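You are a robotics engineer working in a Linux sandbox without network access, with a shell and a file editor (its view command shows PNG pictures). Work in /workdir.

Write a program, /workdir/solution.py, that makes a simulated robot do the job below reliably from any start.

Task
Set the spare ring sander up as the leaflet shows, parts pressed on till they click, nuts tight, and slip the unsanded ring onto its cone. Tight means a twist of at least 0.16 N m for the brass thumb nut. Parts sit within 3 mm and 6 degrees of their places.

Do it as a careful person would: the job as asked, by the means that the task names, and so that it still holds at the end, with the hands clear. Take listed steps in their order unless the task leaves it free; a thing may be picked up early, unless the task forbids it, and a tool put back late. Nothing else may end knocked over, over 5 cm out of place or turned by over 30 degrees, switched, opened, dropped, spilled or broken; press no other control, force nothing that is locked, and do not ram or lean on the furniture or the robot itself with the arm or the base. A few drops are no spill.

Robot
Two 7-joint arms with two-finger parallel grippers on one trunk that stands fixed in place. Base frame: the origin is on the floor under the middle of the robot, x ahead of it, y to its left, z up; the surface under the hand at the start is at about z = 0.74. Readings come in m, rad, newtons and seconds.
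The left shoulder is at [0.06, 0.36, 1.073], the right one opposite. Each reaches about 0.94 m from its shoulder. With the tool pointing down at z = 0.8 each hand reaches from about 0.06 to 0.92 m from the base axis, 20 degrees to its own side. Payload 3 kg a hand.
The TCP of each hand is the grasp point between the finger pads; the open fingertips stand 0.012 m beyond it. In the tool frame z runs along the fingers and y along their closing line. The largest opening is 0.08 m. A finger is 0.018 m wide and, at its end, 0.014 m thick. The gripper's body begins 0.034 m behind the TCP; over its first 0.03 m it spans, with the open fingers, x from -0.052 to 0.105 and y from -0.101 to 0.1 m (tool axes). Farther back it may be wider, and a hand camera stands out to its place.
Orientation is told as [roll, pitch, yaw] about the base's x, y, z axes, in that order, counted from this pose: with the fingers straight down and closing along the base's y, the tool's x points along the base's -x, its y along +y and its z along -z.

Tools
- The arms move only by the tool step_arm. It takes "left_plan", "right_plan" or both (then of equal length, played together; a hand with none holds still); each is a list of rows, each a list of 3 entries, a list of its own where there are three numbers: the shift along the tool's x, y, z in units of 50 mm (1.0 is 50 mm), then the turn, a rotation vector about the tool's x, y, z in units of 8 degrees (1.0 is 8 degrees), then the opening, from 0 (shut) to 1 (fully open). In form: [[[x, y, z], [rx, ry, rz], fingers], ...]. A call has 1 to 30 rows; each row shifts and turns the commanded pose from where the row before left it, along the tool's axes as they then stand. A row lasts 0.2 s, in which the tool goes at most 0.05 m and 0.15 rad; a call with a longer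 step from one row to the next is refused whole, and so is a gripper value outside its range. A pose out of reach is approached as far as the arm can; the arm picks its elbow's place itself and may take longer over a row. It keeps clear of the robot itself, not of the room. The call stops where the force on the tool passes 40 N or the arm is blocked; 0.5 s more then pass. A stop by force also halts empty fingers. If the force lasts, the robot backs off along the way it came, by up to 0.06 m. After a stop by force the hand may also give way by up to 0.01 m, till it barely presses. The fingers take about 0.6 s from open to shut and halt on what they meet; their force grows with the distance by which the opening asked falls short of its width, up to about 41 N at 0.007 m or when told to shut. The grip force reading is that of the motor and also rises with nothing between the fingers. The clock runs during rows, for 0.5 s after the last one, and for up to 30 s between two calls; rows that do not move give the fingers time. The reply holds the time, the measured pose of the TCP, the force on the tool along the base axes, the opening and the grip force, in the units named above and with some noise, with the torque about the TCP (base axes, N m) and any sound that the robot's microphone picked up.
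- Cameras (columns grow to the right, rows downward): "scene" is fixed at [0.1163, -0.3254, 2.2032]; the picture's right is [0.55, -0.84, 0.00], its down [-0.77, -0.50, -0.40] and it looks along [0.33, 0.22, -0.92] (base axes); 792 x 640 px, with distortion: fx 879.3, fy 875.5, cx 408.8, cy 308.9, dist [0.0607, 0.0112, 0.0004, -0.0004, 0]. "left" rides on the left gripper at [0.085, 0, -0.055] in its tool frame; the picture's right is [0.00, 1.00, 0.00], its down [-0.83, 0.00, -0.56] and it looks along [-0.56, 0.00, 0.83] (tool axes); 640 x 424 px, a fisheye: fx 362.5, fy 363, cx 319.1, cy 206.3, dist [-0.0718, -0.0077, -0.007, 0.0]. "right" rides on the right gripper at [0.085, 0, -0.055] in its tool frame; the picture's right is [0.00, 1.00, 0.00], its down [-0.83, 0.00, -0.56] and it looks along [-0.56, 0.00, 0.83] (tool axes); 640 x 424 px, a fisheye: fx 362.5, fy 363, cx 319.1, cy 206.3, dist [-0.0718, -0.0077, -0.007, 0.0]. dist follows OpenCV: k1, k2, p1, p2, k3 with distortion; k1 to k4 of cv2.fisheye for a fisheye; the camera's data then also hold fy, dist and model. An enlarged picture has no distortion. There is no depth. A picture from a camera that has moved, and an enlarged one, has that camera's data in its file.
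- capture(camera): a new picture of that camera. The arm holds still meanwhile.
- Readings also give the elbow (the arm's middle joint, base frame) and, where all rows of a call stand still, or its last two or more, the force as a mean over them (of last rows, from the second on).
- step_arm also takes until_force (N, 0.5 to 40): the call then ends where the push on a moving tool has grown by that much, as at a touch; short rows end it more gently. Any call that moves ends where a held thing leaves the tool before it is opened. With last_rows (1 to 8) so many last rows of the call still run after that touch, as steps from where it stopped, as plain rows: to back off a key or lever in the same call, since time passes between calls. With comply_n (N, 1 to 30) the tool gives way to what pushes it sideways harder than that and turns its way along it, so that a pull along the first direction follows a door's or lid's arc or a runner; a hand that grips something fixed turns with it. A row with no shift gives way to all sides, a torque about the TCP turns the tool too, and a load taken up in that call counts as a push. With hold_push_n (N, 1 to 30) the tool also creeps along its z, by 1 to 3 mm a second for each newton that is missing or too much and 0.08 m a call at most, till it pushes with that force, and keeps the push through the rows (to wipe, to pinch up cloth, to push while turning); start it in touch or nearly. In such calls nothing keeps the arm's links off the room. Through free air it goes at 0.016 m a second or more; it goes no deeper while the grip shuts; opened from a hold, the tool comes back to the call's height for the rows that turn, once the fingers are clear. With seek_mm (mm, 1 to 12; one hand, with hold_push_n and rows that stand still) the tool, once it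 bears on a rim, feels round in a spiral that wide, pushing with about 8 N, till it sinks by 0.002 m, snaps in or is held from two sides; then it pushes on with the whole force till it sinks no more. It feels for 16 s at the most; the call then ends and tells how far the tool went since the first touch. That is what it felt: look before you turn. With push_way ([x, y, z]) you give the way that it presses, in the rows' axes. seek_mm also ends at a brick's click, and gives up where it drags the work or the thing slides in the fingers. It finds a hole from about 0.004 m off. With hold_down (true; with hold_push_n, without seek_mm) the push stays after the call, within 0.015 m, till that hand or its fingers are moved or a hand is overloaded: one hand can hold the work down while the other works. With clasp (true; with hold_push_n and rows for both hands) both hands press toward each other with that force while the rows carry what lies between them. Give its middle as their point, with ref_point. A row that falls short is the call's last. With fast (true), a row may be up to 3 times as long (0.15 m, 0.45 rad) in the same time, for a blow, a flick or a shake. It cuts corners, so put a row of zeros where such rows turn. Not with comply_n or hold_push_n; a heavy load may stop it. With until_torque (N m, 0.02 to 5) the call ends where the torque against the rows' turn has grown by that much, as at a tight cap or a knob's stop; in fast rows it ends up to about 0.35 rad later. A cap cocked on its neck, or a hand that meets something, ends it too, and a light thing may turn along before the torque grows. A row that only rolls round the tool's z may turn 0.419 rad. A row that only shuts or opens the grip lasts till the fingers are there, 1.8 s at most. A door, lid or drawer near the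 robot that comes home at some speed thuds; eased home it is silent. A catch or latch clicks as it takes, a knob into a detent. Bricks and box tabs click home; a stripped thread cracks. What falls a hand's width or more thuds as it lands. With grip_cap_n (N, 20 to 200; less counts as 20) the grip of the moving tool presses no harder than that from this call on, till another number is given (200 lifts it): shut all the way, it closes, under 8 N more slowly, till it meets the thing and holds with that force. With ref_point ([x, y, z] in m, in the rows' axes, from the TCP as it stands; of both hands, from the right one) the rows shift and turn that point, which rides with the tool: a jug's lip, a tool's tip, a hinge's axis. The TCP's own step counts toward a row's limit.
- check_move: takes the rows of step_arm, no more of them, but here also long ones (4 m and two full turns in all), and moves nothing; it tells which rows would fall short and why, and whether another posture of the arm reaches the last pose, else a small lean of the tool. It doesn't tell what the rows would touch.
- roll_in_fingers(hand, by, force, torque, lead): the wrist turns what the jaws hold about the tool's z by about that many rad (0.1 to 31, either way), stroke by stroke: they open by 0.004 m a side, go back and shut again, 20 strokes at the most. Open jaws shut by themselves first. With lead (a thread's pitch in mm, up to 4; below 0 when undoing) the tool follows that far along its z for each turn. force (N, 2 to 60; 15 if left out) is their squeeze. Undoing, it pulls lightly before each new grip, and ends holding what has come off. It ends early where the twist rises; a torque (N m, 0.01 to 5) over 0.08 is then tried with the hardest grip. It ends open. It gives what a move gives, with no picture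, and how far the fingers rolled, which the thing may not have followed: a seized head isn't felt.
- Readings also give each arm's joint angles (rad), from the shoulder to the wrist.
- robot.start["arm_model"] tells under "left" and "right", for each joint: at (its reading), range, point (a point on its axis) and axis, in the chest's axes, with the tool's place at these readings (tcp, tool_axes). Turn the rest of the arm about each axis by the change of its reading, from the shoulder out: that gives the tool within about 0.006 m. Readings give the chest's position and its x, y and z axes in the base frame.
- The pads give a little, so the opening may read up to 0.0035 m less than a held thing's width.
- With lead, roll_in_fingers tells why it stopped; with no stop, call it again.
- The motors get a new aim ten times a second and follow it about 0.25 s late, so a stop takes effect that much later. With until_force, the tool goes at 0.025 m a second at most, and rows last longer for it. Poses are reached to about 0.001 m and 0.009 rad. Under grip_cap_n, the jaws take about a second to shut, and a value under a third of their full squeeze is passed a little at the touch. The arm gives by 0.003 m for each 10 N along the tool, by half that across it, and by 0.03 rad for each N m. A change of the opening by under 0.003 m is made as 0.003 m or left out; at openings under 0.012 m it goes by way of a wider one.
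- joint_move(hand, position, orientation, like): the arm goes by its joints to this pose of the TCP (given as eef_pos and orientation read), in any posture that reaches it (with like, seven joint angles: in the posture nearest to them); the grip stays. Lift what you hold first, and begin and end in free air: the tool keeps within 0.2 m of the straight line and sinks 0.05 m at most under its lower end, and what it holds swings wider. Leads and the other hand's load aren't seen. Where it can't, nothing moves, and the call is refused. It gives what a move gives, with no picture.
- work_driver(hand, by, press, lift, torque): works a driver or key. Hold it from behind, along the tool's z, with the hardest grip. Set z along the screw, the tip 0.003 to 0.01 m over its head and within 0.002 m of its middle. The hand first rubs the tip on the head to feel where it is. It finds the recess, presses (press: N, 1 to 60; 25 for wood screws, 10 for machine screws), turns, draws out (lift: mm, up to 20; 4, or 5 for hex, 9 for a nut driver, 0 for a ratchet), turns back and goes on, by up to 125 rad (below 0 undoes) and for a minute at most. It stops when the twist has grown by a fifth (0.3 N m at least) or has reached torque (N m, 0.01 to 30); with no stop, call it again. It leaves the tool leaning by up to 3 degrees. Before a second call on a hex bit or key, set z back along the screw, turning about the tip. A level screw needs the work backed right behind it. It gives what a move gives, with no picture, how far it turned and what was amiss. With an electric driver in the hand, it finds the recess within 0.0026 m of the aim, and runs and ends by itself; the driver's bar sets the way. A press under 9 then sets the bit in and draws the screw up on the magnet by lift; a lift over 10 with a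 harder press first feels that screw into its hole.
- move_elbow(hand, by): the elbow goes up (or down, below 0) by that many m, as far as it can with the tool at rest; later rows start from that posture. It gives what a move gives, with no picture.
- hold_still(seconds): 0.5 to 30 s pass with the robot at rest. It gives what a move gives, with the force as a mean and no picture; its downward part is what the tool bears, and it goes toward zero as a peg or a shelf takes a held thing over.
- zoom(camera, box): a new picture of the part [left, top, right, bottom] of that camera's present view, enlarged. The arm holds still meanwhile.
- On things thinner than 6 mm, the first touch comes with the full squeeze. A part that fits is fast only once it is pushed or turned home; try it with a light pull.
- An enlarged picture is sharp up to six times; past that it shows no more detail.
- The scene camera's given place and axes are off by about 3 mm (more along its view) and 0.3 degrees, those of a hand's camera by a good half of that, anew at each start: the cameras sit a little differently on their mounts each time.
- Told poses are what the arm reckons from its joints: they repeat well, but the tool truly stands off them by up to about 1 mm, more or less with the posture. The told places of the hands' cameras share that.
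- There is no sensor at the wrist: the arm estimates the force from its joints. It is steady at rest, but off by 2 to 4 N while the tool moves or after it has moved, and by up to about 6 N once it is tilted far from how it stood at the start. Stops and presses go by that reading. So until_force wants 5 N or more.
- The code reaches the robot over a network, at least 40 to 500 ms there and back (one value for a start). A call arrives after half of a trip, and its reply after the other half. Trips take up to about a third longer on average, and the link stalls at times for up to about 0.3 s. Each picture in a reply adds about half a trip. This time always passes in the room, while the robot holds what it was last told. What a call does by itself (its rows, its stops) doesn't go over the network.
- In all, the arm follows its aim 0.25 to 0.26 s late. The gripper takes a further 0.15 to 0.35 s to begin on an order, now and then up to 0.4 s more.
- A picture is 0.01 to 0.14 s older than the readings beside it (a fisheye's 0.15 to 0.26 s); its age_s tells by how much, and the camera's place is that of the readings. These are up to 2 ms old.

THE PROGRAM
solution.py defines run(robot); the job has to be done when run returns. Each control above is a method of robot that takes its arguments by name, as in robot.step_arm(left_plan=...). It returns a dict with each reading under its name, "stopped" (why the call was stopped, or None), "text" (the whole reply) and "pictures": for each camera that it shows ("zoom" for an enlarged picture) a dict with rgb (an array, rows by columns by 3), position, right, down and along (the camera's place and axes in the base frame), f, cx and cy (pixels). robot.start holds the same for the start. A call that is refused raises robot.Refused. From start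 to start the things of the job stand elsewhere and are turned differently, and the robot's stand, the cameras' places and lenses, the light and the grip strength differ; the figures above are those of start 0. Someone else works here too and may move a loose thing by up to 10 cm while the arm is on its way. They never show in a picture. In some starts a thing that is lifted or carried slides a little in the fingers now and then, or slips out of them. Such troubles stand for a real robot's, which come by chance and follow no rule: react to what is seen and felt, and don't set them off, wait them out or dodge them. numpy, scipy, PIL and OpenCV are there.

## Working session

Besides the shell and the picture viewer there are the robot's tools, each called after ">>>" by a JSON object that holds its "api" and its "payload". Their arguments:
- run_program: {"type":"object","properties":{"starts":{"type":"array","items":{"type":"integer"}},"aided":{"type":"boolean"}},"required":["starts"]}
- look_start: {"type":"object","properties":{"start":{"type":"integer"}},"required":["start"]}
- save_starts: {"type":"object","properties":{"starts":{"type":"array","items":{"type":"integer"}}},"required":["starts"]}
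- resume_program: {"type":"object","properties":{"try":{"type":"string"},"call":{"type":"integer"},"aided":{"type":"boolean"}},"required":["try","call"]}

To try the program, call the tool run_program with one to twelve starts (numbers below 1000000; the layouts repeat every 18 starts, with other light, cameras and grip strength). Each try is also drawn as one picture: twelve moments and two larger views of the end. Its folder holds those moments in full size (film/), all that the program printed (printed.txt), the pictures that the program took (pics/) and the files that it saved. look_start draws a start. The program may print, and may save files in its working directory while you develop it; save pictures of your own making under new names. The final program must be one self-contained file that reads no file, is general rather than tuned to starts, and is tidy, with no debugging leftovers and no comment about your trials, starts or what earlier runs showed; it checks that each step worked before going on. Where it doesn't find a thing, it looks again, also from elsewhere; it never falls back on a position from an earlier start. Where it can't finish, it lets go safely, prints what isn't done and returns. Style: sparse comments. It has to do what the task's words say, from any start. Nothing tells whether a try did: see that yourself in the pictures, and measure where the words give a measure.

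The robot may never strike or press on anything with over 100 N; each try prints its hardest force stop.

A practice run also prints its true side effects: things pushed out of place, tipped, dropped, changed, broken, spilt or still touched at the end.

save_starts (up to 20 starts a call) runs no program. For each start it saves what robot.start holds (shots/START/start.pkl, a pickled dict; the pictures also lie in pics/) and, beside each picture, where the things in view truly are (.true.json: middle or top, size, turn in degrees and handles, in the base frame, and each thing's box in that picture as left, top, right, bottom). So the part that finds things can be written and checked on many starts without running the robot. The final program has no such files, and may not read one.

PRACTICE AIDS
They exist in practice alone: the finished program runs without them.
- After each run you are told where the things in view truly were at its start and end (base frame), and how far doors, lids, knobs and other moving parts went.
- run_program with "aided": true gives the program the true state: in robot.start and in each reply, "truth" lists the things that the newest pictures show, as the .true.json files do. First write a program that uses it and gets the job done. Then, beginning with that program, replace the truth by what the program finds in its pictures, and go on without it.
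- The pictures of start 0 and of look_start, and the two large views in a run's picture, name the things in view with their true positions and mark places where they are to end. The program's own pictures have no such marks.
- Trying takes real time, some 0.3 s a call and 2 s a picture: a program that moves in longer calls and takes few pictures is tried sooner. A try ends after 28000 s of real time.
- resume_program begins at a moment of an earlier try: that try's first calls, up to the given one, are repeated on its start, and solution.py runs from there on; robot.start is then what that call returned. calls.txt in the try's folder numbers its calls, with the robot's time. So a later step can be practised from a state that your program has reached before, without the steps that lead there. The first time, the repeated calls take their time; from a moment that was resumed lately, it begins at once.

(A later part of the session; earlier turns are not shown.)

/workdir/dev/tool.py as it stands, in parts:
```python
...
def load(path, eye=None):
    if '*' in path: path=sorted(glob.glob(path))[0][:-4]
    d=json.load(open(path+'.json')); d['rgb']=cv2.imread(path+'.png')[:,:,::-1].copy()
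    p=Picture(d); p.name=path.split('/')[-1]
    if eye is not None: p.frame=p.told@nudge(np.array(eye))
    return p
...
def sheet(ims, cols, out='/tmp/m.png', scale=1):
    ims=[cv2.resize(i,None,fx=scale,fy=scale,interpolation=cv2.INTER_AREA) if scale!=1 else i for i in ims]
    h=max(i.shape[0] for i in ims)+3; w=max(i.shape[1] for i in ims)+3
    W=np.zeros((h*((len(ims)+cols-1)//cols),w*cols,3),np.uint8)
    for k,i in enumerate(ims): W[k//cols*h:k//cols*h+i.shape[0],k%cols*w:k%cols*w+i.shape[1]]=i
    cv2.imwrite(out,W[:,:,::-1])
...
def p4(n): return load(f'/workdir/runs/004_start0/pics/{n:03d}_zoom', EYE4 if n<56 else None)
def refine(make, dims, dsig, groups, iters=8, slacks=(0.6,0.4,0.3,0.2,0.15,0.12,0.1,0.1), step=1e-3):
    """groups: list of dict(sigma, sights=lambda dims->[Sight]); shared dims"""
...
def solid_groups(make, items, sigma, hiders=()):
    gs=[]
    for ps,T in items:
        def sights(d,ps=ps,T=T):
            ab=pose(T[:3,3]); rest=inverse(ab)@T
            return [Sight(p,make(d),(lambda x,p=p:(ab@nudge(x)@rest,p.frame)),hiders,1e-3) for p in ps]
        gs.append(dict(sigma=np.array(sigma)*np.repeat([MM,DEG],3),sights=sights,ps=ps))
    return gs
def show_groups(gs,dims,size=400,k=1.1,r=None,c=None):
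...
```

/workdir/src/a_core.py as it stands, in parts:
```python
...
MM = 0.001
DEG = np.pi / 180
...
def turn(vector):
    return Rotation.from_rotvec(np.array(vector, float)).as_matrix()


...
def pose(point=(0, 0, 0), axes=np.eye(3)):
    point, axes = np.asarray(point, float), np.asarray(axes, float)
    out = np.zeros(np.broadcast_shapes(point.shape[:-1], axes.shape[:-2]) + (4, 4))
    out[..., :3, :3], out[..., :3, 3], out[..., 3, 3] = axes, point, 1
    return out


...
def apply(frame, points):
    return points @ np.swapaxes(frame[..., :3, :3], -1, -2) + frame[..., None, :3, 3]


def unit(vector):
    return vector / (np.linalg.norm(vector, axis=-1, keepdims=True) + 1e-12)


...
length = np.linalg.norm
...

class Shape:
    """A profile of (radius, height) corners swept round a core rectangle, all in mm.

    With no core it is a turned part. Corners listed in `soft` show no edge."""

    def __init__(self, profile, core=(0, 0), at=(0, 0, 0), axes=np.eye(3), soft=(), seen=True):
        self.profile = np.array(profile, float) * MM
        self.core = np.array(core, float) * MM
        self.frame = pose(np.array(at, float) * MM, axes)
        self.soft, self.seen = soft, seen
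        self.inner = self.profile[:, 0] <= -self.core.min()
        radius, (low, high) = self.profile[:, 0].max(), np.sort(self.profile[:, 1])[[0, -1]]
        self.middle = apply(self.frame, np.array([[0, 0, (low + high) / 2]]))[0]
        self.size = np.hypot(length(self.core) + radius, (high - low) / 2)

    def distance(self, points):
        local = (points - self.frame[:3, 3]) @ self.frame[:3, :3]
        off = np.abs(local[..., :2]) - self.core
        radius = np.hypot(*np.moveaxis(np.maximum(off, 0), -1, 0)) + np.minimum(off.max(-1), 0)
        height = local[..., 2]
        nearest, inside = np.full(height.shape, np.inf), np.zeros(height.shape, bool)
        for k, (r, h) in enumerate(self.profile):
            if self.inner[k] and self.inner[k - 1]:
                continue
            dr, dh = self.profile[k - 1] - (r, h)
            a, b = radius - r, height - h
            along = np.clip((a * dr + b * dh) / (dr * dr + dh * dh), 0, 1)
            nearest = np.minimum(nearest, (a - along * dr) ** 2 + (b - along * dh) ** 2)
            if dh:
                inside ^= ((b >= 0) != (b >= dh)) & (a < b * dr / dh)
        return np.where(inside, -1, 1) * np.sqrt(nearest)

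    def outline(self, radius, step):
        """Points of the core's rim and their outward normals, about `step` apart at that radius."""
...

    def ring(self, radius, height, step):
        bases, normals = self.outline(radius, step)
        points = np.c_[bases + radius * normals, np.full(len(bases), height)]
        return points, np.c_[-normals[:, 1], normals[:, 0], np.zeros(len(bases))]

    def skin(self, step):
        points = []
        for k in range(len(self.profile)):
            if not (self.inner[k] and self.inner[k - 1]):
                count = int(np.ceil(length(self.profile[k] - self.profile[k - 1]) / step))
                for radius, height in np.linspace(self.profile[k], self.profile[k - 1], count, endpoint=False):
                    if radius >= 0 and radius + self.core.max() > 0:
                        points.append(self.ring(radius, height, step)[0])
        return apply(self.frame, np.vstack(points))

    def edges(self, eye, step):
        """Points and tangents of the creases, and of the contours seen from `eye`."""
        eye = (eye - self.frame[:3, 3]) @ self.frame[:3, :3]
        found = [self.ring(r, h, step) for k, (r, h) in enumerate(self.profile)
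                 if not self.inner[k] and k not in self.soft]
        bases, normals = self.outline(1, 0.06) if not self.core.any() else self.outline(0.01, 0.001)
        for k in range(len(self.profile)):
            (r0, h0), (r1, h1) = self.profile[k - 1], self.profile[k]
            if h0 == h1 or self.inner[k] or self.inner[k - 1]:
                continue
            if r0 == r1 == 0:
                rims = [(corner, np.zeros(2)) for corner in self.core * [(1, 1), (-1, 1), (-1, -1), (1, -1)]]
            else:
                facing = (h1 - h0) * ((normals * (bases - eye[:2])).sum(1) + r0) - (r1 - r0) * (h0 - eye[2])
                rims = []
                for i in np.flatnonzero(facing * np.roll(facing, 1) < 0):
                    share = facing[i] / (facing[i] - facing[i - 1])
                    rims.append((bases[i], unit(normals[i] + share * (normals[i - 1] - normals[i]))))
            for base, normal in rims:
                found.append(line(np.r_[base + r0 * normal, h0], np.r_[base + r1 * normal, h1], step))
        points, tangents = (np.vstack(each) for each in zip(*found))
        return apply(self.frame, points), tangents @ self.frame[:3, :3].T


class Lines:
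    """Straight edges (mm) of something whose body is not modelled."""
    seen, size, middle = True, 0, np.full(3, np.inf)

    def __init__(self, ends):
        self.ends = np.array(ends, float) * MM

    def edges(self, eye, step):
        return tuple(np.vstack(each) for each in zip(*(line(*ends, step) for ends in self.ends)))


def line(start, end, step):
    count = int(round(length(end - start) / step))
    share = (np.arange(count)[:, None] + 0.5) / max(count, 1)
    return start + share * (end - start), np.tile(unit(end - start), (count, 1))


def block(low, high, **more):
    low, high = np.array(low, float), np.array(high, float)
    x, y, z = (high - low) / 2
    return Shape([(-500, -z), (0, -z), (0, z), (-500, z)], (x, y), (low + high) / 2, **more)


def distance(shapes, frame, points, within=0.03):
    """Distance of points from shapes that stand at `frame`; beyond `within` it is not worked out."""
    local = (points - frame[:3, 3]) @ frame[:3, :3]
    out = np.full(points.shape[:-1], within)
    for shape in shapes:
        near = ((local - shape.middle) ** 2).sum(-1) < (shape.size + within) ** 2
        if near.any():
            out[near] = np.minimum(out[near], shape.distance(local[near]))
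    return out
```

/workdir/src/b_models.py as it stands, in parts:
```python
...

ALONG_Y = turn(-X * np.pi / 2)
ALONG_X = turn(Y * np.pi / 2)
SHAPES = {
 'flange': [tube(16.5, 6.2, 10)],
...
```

View /tmp/m.png

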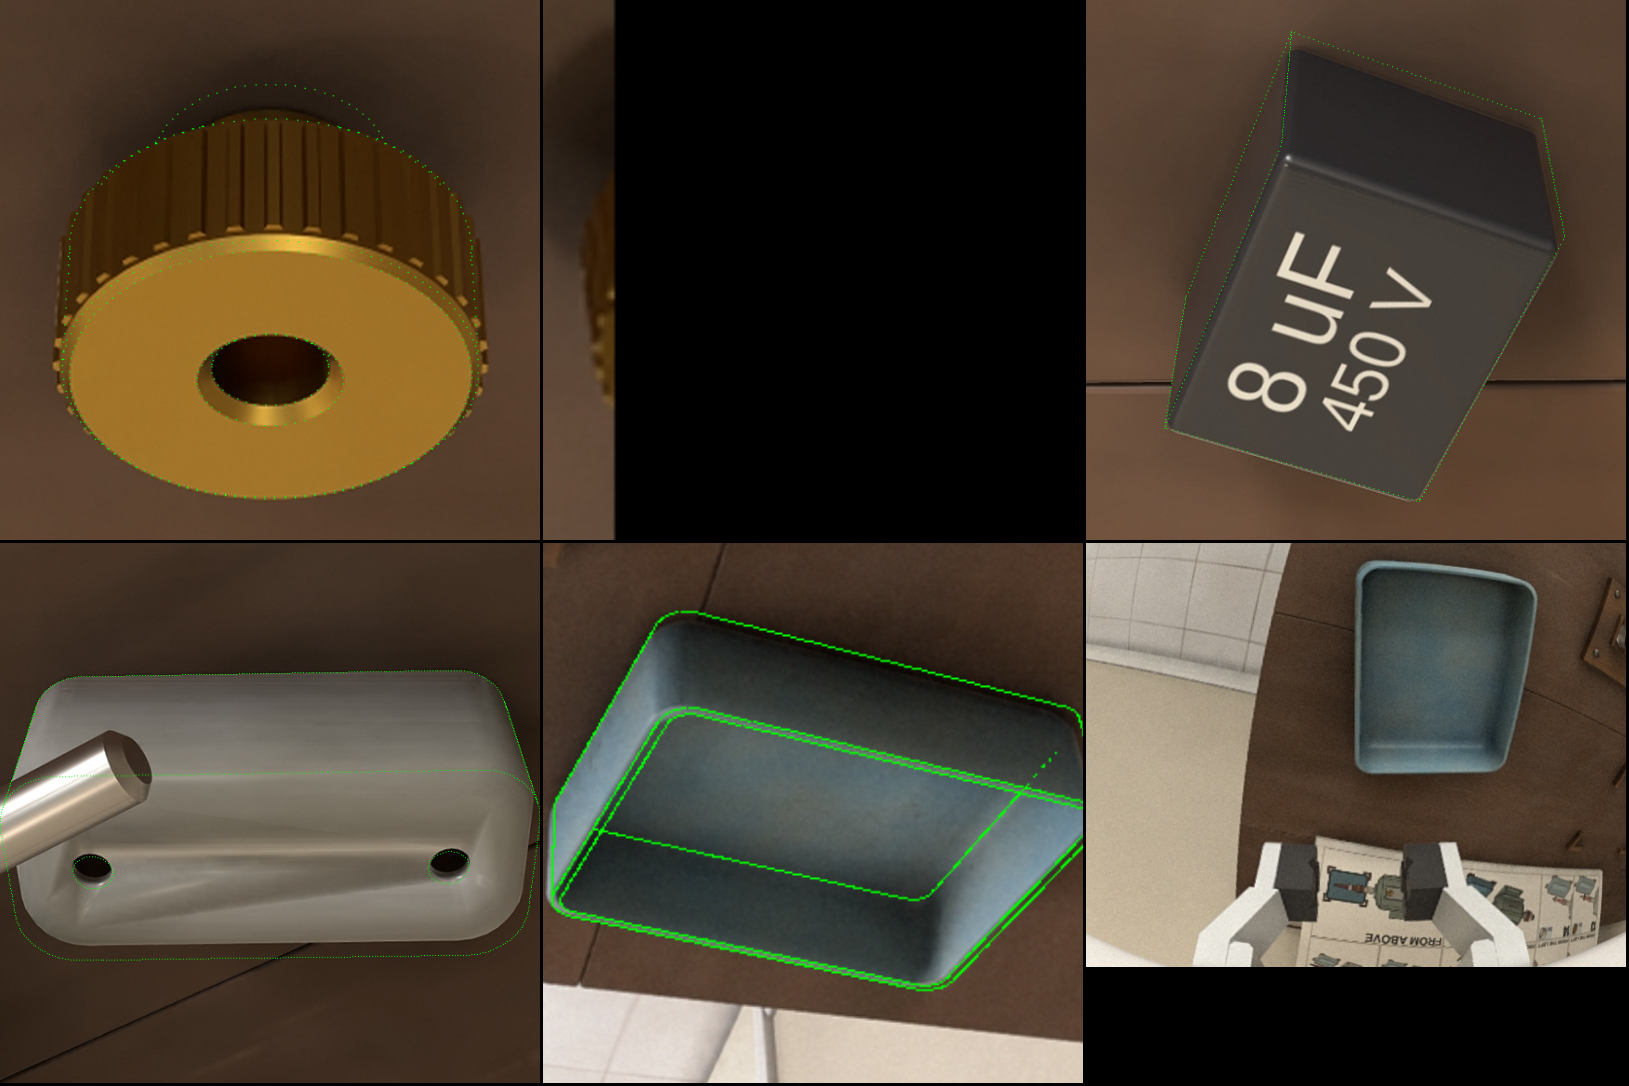

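```bash
cd /workdir && python - <<'EOF'
s=open('src/a_core.py').read()
a=s.index('class Shape:'); b=s.index('    def distance(self')
s=s[:a]+'''class Shape:
    """A profile of (radius, height) corners, anticlockwise, swept round a core rectangle; all in mm.

    With no core it is a turned part. A corner's third number rounds it or, below 0, bevels it."""

    def __init__(self, corners, core=(0, 0), at=(0, 0, 0), axes=np.eye(3), seen=True):
        profile, self.sharp = [], []
        for k, (*corner, ease) in enumerate((*corner, 0)[:3] for corner in corners):
            back, on = (unit(np.subtract(corners[j][:2], corner)) for j in (k - 1, (k + 1) % len(corners)))
            for angle in np.linspace(0, np.pi / 2, 5 if ease > 0 else 2 if ease else 1):
                profile.append(corner + abs(ease) * (back * (1 - np.sin(angle)) + on * (1 - np.cos(angle))))
                self.sharp.append(ease <= 0)
        self.profile, self.core = np.array(profile) * MM, np.array(core) * MM
        self.frame, self.seen = pose(np.array(at) * MM, axes), seen
        self.inner = self.profile[:, 0] <= -self.core.min()
        radius, (low, high) = self.profile[:, 0].max(), np.sort(self.profile[:, 1])[[0, -1]]
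        self.middle = apply(self.frame, np.array([[0, 0, (low + high) / 2]]))[0]
        self.size = np.hypot(length(self.core) + radius, (high - low) / 2)

'''+s[b:]
a=s.index('    def ring(self'); b=s.index('class Lines')
s=s[:a]+'''    def skin(self, step):
        points = []
        for k in range(len(self.profile)):
            if not (self.inner[k] and self.inner[k - 1]):
                count = int(np.ceil(length(self.profile[k] - self.profile[k - 1]) / step))
                for radius, height in np.linspace(self.profile[k], self.profile[k - 1], count, endpoint=False):
                    if radius >= 0 and radius + self.core.max() > 0:
                        bases, normals = self.outline(radius, step)
                        points.append(np.c_[bases + radius * normals, np.full(len(bases), height)])
        return apply(self.frame, np.vstack(points))

    def edges(self, eye, step):
        """Points and tangents of the creases, and of the contours seen from `eye`."""
        eye = (eye - self.frame[:3, 3]) @ self.frame[:3, :3]

        def facing(k, bases, normals):
            (r0, h0), (r1, h1) = self.profile[k - 1], self.profile[k % len(self.profile)]
            return (h1 - h0) * ((normals * (bases - eye[:2])).sum(1) + r0) - (r1 - r0) * (h0 - eye[2])

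        found = []
        fine_bases, fine_normals = self.outline(0.02, 0.0012)
        for k in np.flatnonzero(~self.inner):
            (r0, h0), (r1, h1) = self.profile[k - 1], self.profile[k]
            bases, normals = self.outline(r1, step)
            keep = self.sharp[k] | (facing(k, bases, normals) * facing(k + 1, bases, normals) < 0)
            level = np.ones(keep.sum())
            found.append((np.c_[(bases + r1 * normals)[keep], h1 * level],
                          np.c_[normals[keep, ::-1] * (-1, 1), 0 * level]))
            if not self.inner[k - 1]:
                side = facing(k, fine_bases, fine_normals)
                for i in np.flatnonzero(side * np.roll(side, 1) < 0):
                    share = side[i] / (side[i] - side[i - 1])
                    normal = unit(fine_normals[i] + share * (fine_normals[i - 1] - fine_normals[i]))
                    found.append(line(np.r_[fine_bases[i] + r0 * normal, h0],
                                      np.r_[fine_bases[i] + r1 * normal, h1], step))
        points, tangents = (np.vstack(each) for each in zip(*found))
        return apply(self.frame, points), tangents @ self.frame[:3, :3].T


'''+s[b:]
a=s.index('def block('); b=s.index('def distance(shapes')
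s=s[:a]+'''def block(low, high, corner=0.0, top=0.0, bottom=0.0, **more):
    x, y, z = np.subtract(high, low) / 2
    return Shape([(-x - y, -z), (corner, -z, bottom), (corner, z, top), (-x - y, z)],
                 (x - corner, y - corner), np.add(low, high) / 2, **more)


'''+s[b:]
open('src/a_core.py','w').write(s)
open('src/b_models.py','w').write('''
ALONG_Y = turn(-X * np.pi / 2)
''')
EOF
cd dev; cat > t6.py <<'EOF'
from tool import *
ims=[]
def nut(d):
    b,e,r,h,o,c=d
    return [Shape([(b,-8),(r,-8),(r,h),(o,h,-c),(o,8,-c),(b,8,-e)])]
def rz(a): return turn(Z*a*DEG)
gs=solid_groups(nut,[([p4(51)],pose((.723,.422,.748)))],[1.5,1.5,1,.1,.1,0])
d=refine(None,[3.2,.8,5.5,-2,11,.6],[.5,.5,1,1,1e-3,.5],gs); print([(g['x']*1000).round(1).tolist() for g in gs]); ims+=show_groups(gs,d,400)
def cap(d):
    a,b,c,r=d
    return [block((-a,-b,-c),(a,b,c),r,r,r)]
gs=solid_groups(cap,[([p4(49)],pose((.82,.389,.753),rz(-22)@turn(X*np.pi/2)))],[1.5,1.5,1,.1,.1,2])
d=refine(None,[20,13,16,1.5],[1e-3,1e-3,1e-3,1],gs); print([(g['x']*1000).round(1).tolist() for g in gs]); ims+=show_groups(gs,d,400)
def cover(d):
    a,b,r,h,y,t=d
    return [block((-a,-b,-21),(a,b,21),r,t),*(Shape([(0,20),(h,21),(0,21)],at=(x,0,0)) for x in (-y,y))]
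gs=solid_groups(cover,[([p4(54)],pose((.794,.223,.761),rz(61))),([load('/workdir/runs/010_start18/pics/012_zoom',np.array([-0.68,0,0.5,-1.34,1.09,1.02])/1000)],pose((.794,.223,.761),rz(61)))],[1.5,1.5,1,.1,.1,2])
d=refine(None,[54,23.5,12,4,36.5,8],[1e-3,.3,2,.5,.3,3],gs); print([(g['x']*1000).round(1).tolist() for g in gs]); ims+=show_groups(gs,d,400,1)
def pan(d):
    a,b,r,w,f=d
    return [Shape([(-99,-18),(r,-18,f),(r,18),(r-w,18),(r-w,-15,3),(-99,-15)],(a-r,b-r))]
gs=solid_groups(pan,[([p4(81)],pose((.694,-.442,.758),rz(-9))),([load('/workdir/runs/010_start20/pics/*36_zoom.png')],pose((.769,-.367,.758),rz(77))),([load('/workdir/runs/008_start7/pics/003_right')],pose((.651,-.475,.758),rz(-164)))],[3,3,1,.1,.1,2])
d=refine(None,[70,55,12,3,5],[1e-3,.3,2,.5,3],gs); print([(g['x']*1000).round(1).tolist() for g in gs]); ims+=show_groups(gs,d,400,1)
sheet(ims,4)
EOF
python t6.py; cp /tmp/m.png /tmp/m1.png
cat > t7.py <<'EOF'
from tool import *
AX=dict(at=(0,0,88),axes=ALONG_Y)
def motor(d):
    sx,sy,w,sh,ph,uy,ur,uh,r1,y1,r2,y2,c2,r3,y3,c3,hr,hy,px,py=d
    return [
    Shape([(0,-88),(27,-88),(56,-72),(65,-55),(65,55),(56,72),(27,88),(0,88)],seen=False,**AX),
    block((-px,-py,140),(px,py,ph),1,1),
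    Shape([(0,ph),(w,ph),(w,sh),(0,sh)],(sx-w,sy-w)),
    *(Shape([(0,ph),(ur,ph),(ur,uh,-.8),(0,uh)],at=(0,y,0)) for y in (-uy,uy)),
    Shape([(0,hy),(r1,hy),(r1,y1,-.6),(r2,y1),(r2,y2,-c2),(0,y2)],**AX),
    Shape([(0,y3),(r3,y3,-c3),(r3,-hy),(0,-hy)],**AX),
    Shape([(0,-hy),(hr,-hy,-2),(hr,hy,-2),(0,hy)],**AX),
    block((-55,-75,0),(55,75,8),1,1),
    block((55,-25,60),(88,25,110),1,1)]
d=[16.2,23,2.5,168,162,36.5,3,217,10.8,111,5.9,181.7,2,7.85,-123,1,27,95,25,56]
if __name__=='__main__':
    F=pose((.737,.05,.74))
    gs=solid_groups(motor,[([p4(n)],F) for n in (3,8,11,16,18,58,60,63)]+[([load('/workdir/runs/010_start18/pics/012_zoom')],F)],[1.5,1.5,1.5,.1,.1,.2])
    d=refine(None,d,[1e-3]*20,gs,iters=2); print([(g['x']*1000).round(1).tolist() for g in gs])
    sheet(show_groups(gs,d,None),3,scale=.9)
EOF
python t7.py
```

```text
dims [3.27, 0.83, 5.2, -1.66, 11.0, 0.38] met 0.376
[[-0.1, -0.2, 0.0, -0.0, 0.0, 0.0]]
dims [20.0, 13.0, 16.0, 2.29] met 0.829
[[1.4, 0.1, -0.3, 0.0, 0.1, 6.8]]
dims [54.0, 23.33, 12.28, 3.57, 36.78, 6.68] met 0.809
[[1.5, -0.4, -0.9, -0.5, -0.1, 4.1], [-2.2, 0.5, 1.6, -2.1, -1.1, -2.6]]
dims [16.2, 23.0, 2.5, 168.0, 162.0, 36.5, 3.0, 217.0, 10.8, 111.0, 5.9, 181.7, 2.0, 7.85, -123.0, 1.0, 27.0, 95.0, 25.0, 56.0] met 0.482
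[[0.2, -1.3, 0.5, -3.4, -1.1, 4.5], [1.3, -0.8, 0.6, -1.5, -4.5, 1.3], [0.4, -2.7, 1.8, -3.5, 1.1, 4.6], [0.6, 0.3, 1.0, -0.2, 1.3, 3.4], [0.5, 1.1, 1.1, 0.4, 1.4, 3.6], [-1.8, -0.2, -1.8, -0.5, -0.2, 3.1], [0.0, 0.6, -1.8, -0.3, 0.1, -0.1], [-2.3, -0.9, -1.6, -0.9, -0.3, -0.8], [-1.3, -0.4, -0.3, 1.6, 0.4, 1.0]]Traceback (most recent call last):
  File "/workdir/dev/t6.py", line 22, in <module>
    gs=solid_groups(pan,[([p4(81)],pose((.694,-.442,.758),rz(-9))),([load('/workdir/runs/010_start20/pics/*36_zoom.png')],pose((.769,-.367,.758),rz(77))),([load('/workdir/runs/008_start7/pics/003_right')],pose((.651,-.475,.758),rz(-164)))],[3,3,1,.1,.1,2])
                                                                     ~~~~^^^^^^^^^^^^^^^^^^^^^^^^^^^^^^^^^^^^^^^^^^^^^^^
  File "/workdir/dev/tool.py", line 10, in load
    if '*' in path: path=sorted(glob.glob(path))[0][:-4]
                         ~~~~~~~~~~~~~~~~~~~~~~~^^^
IndexError: list index out of range
```

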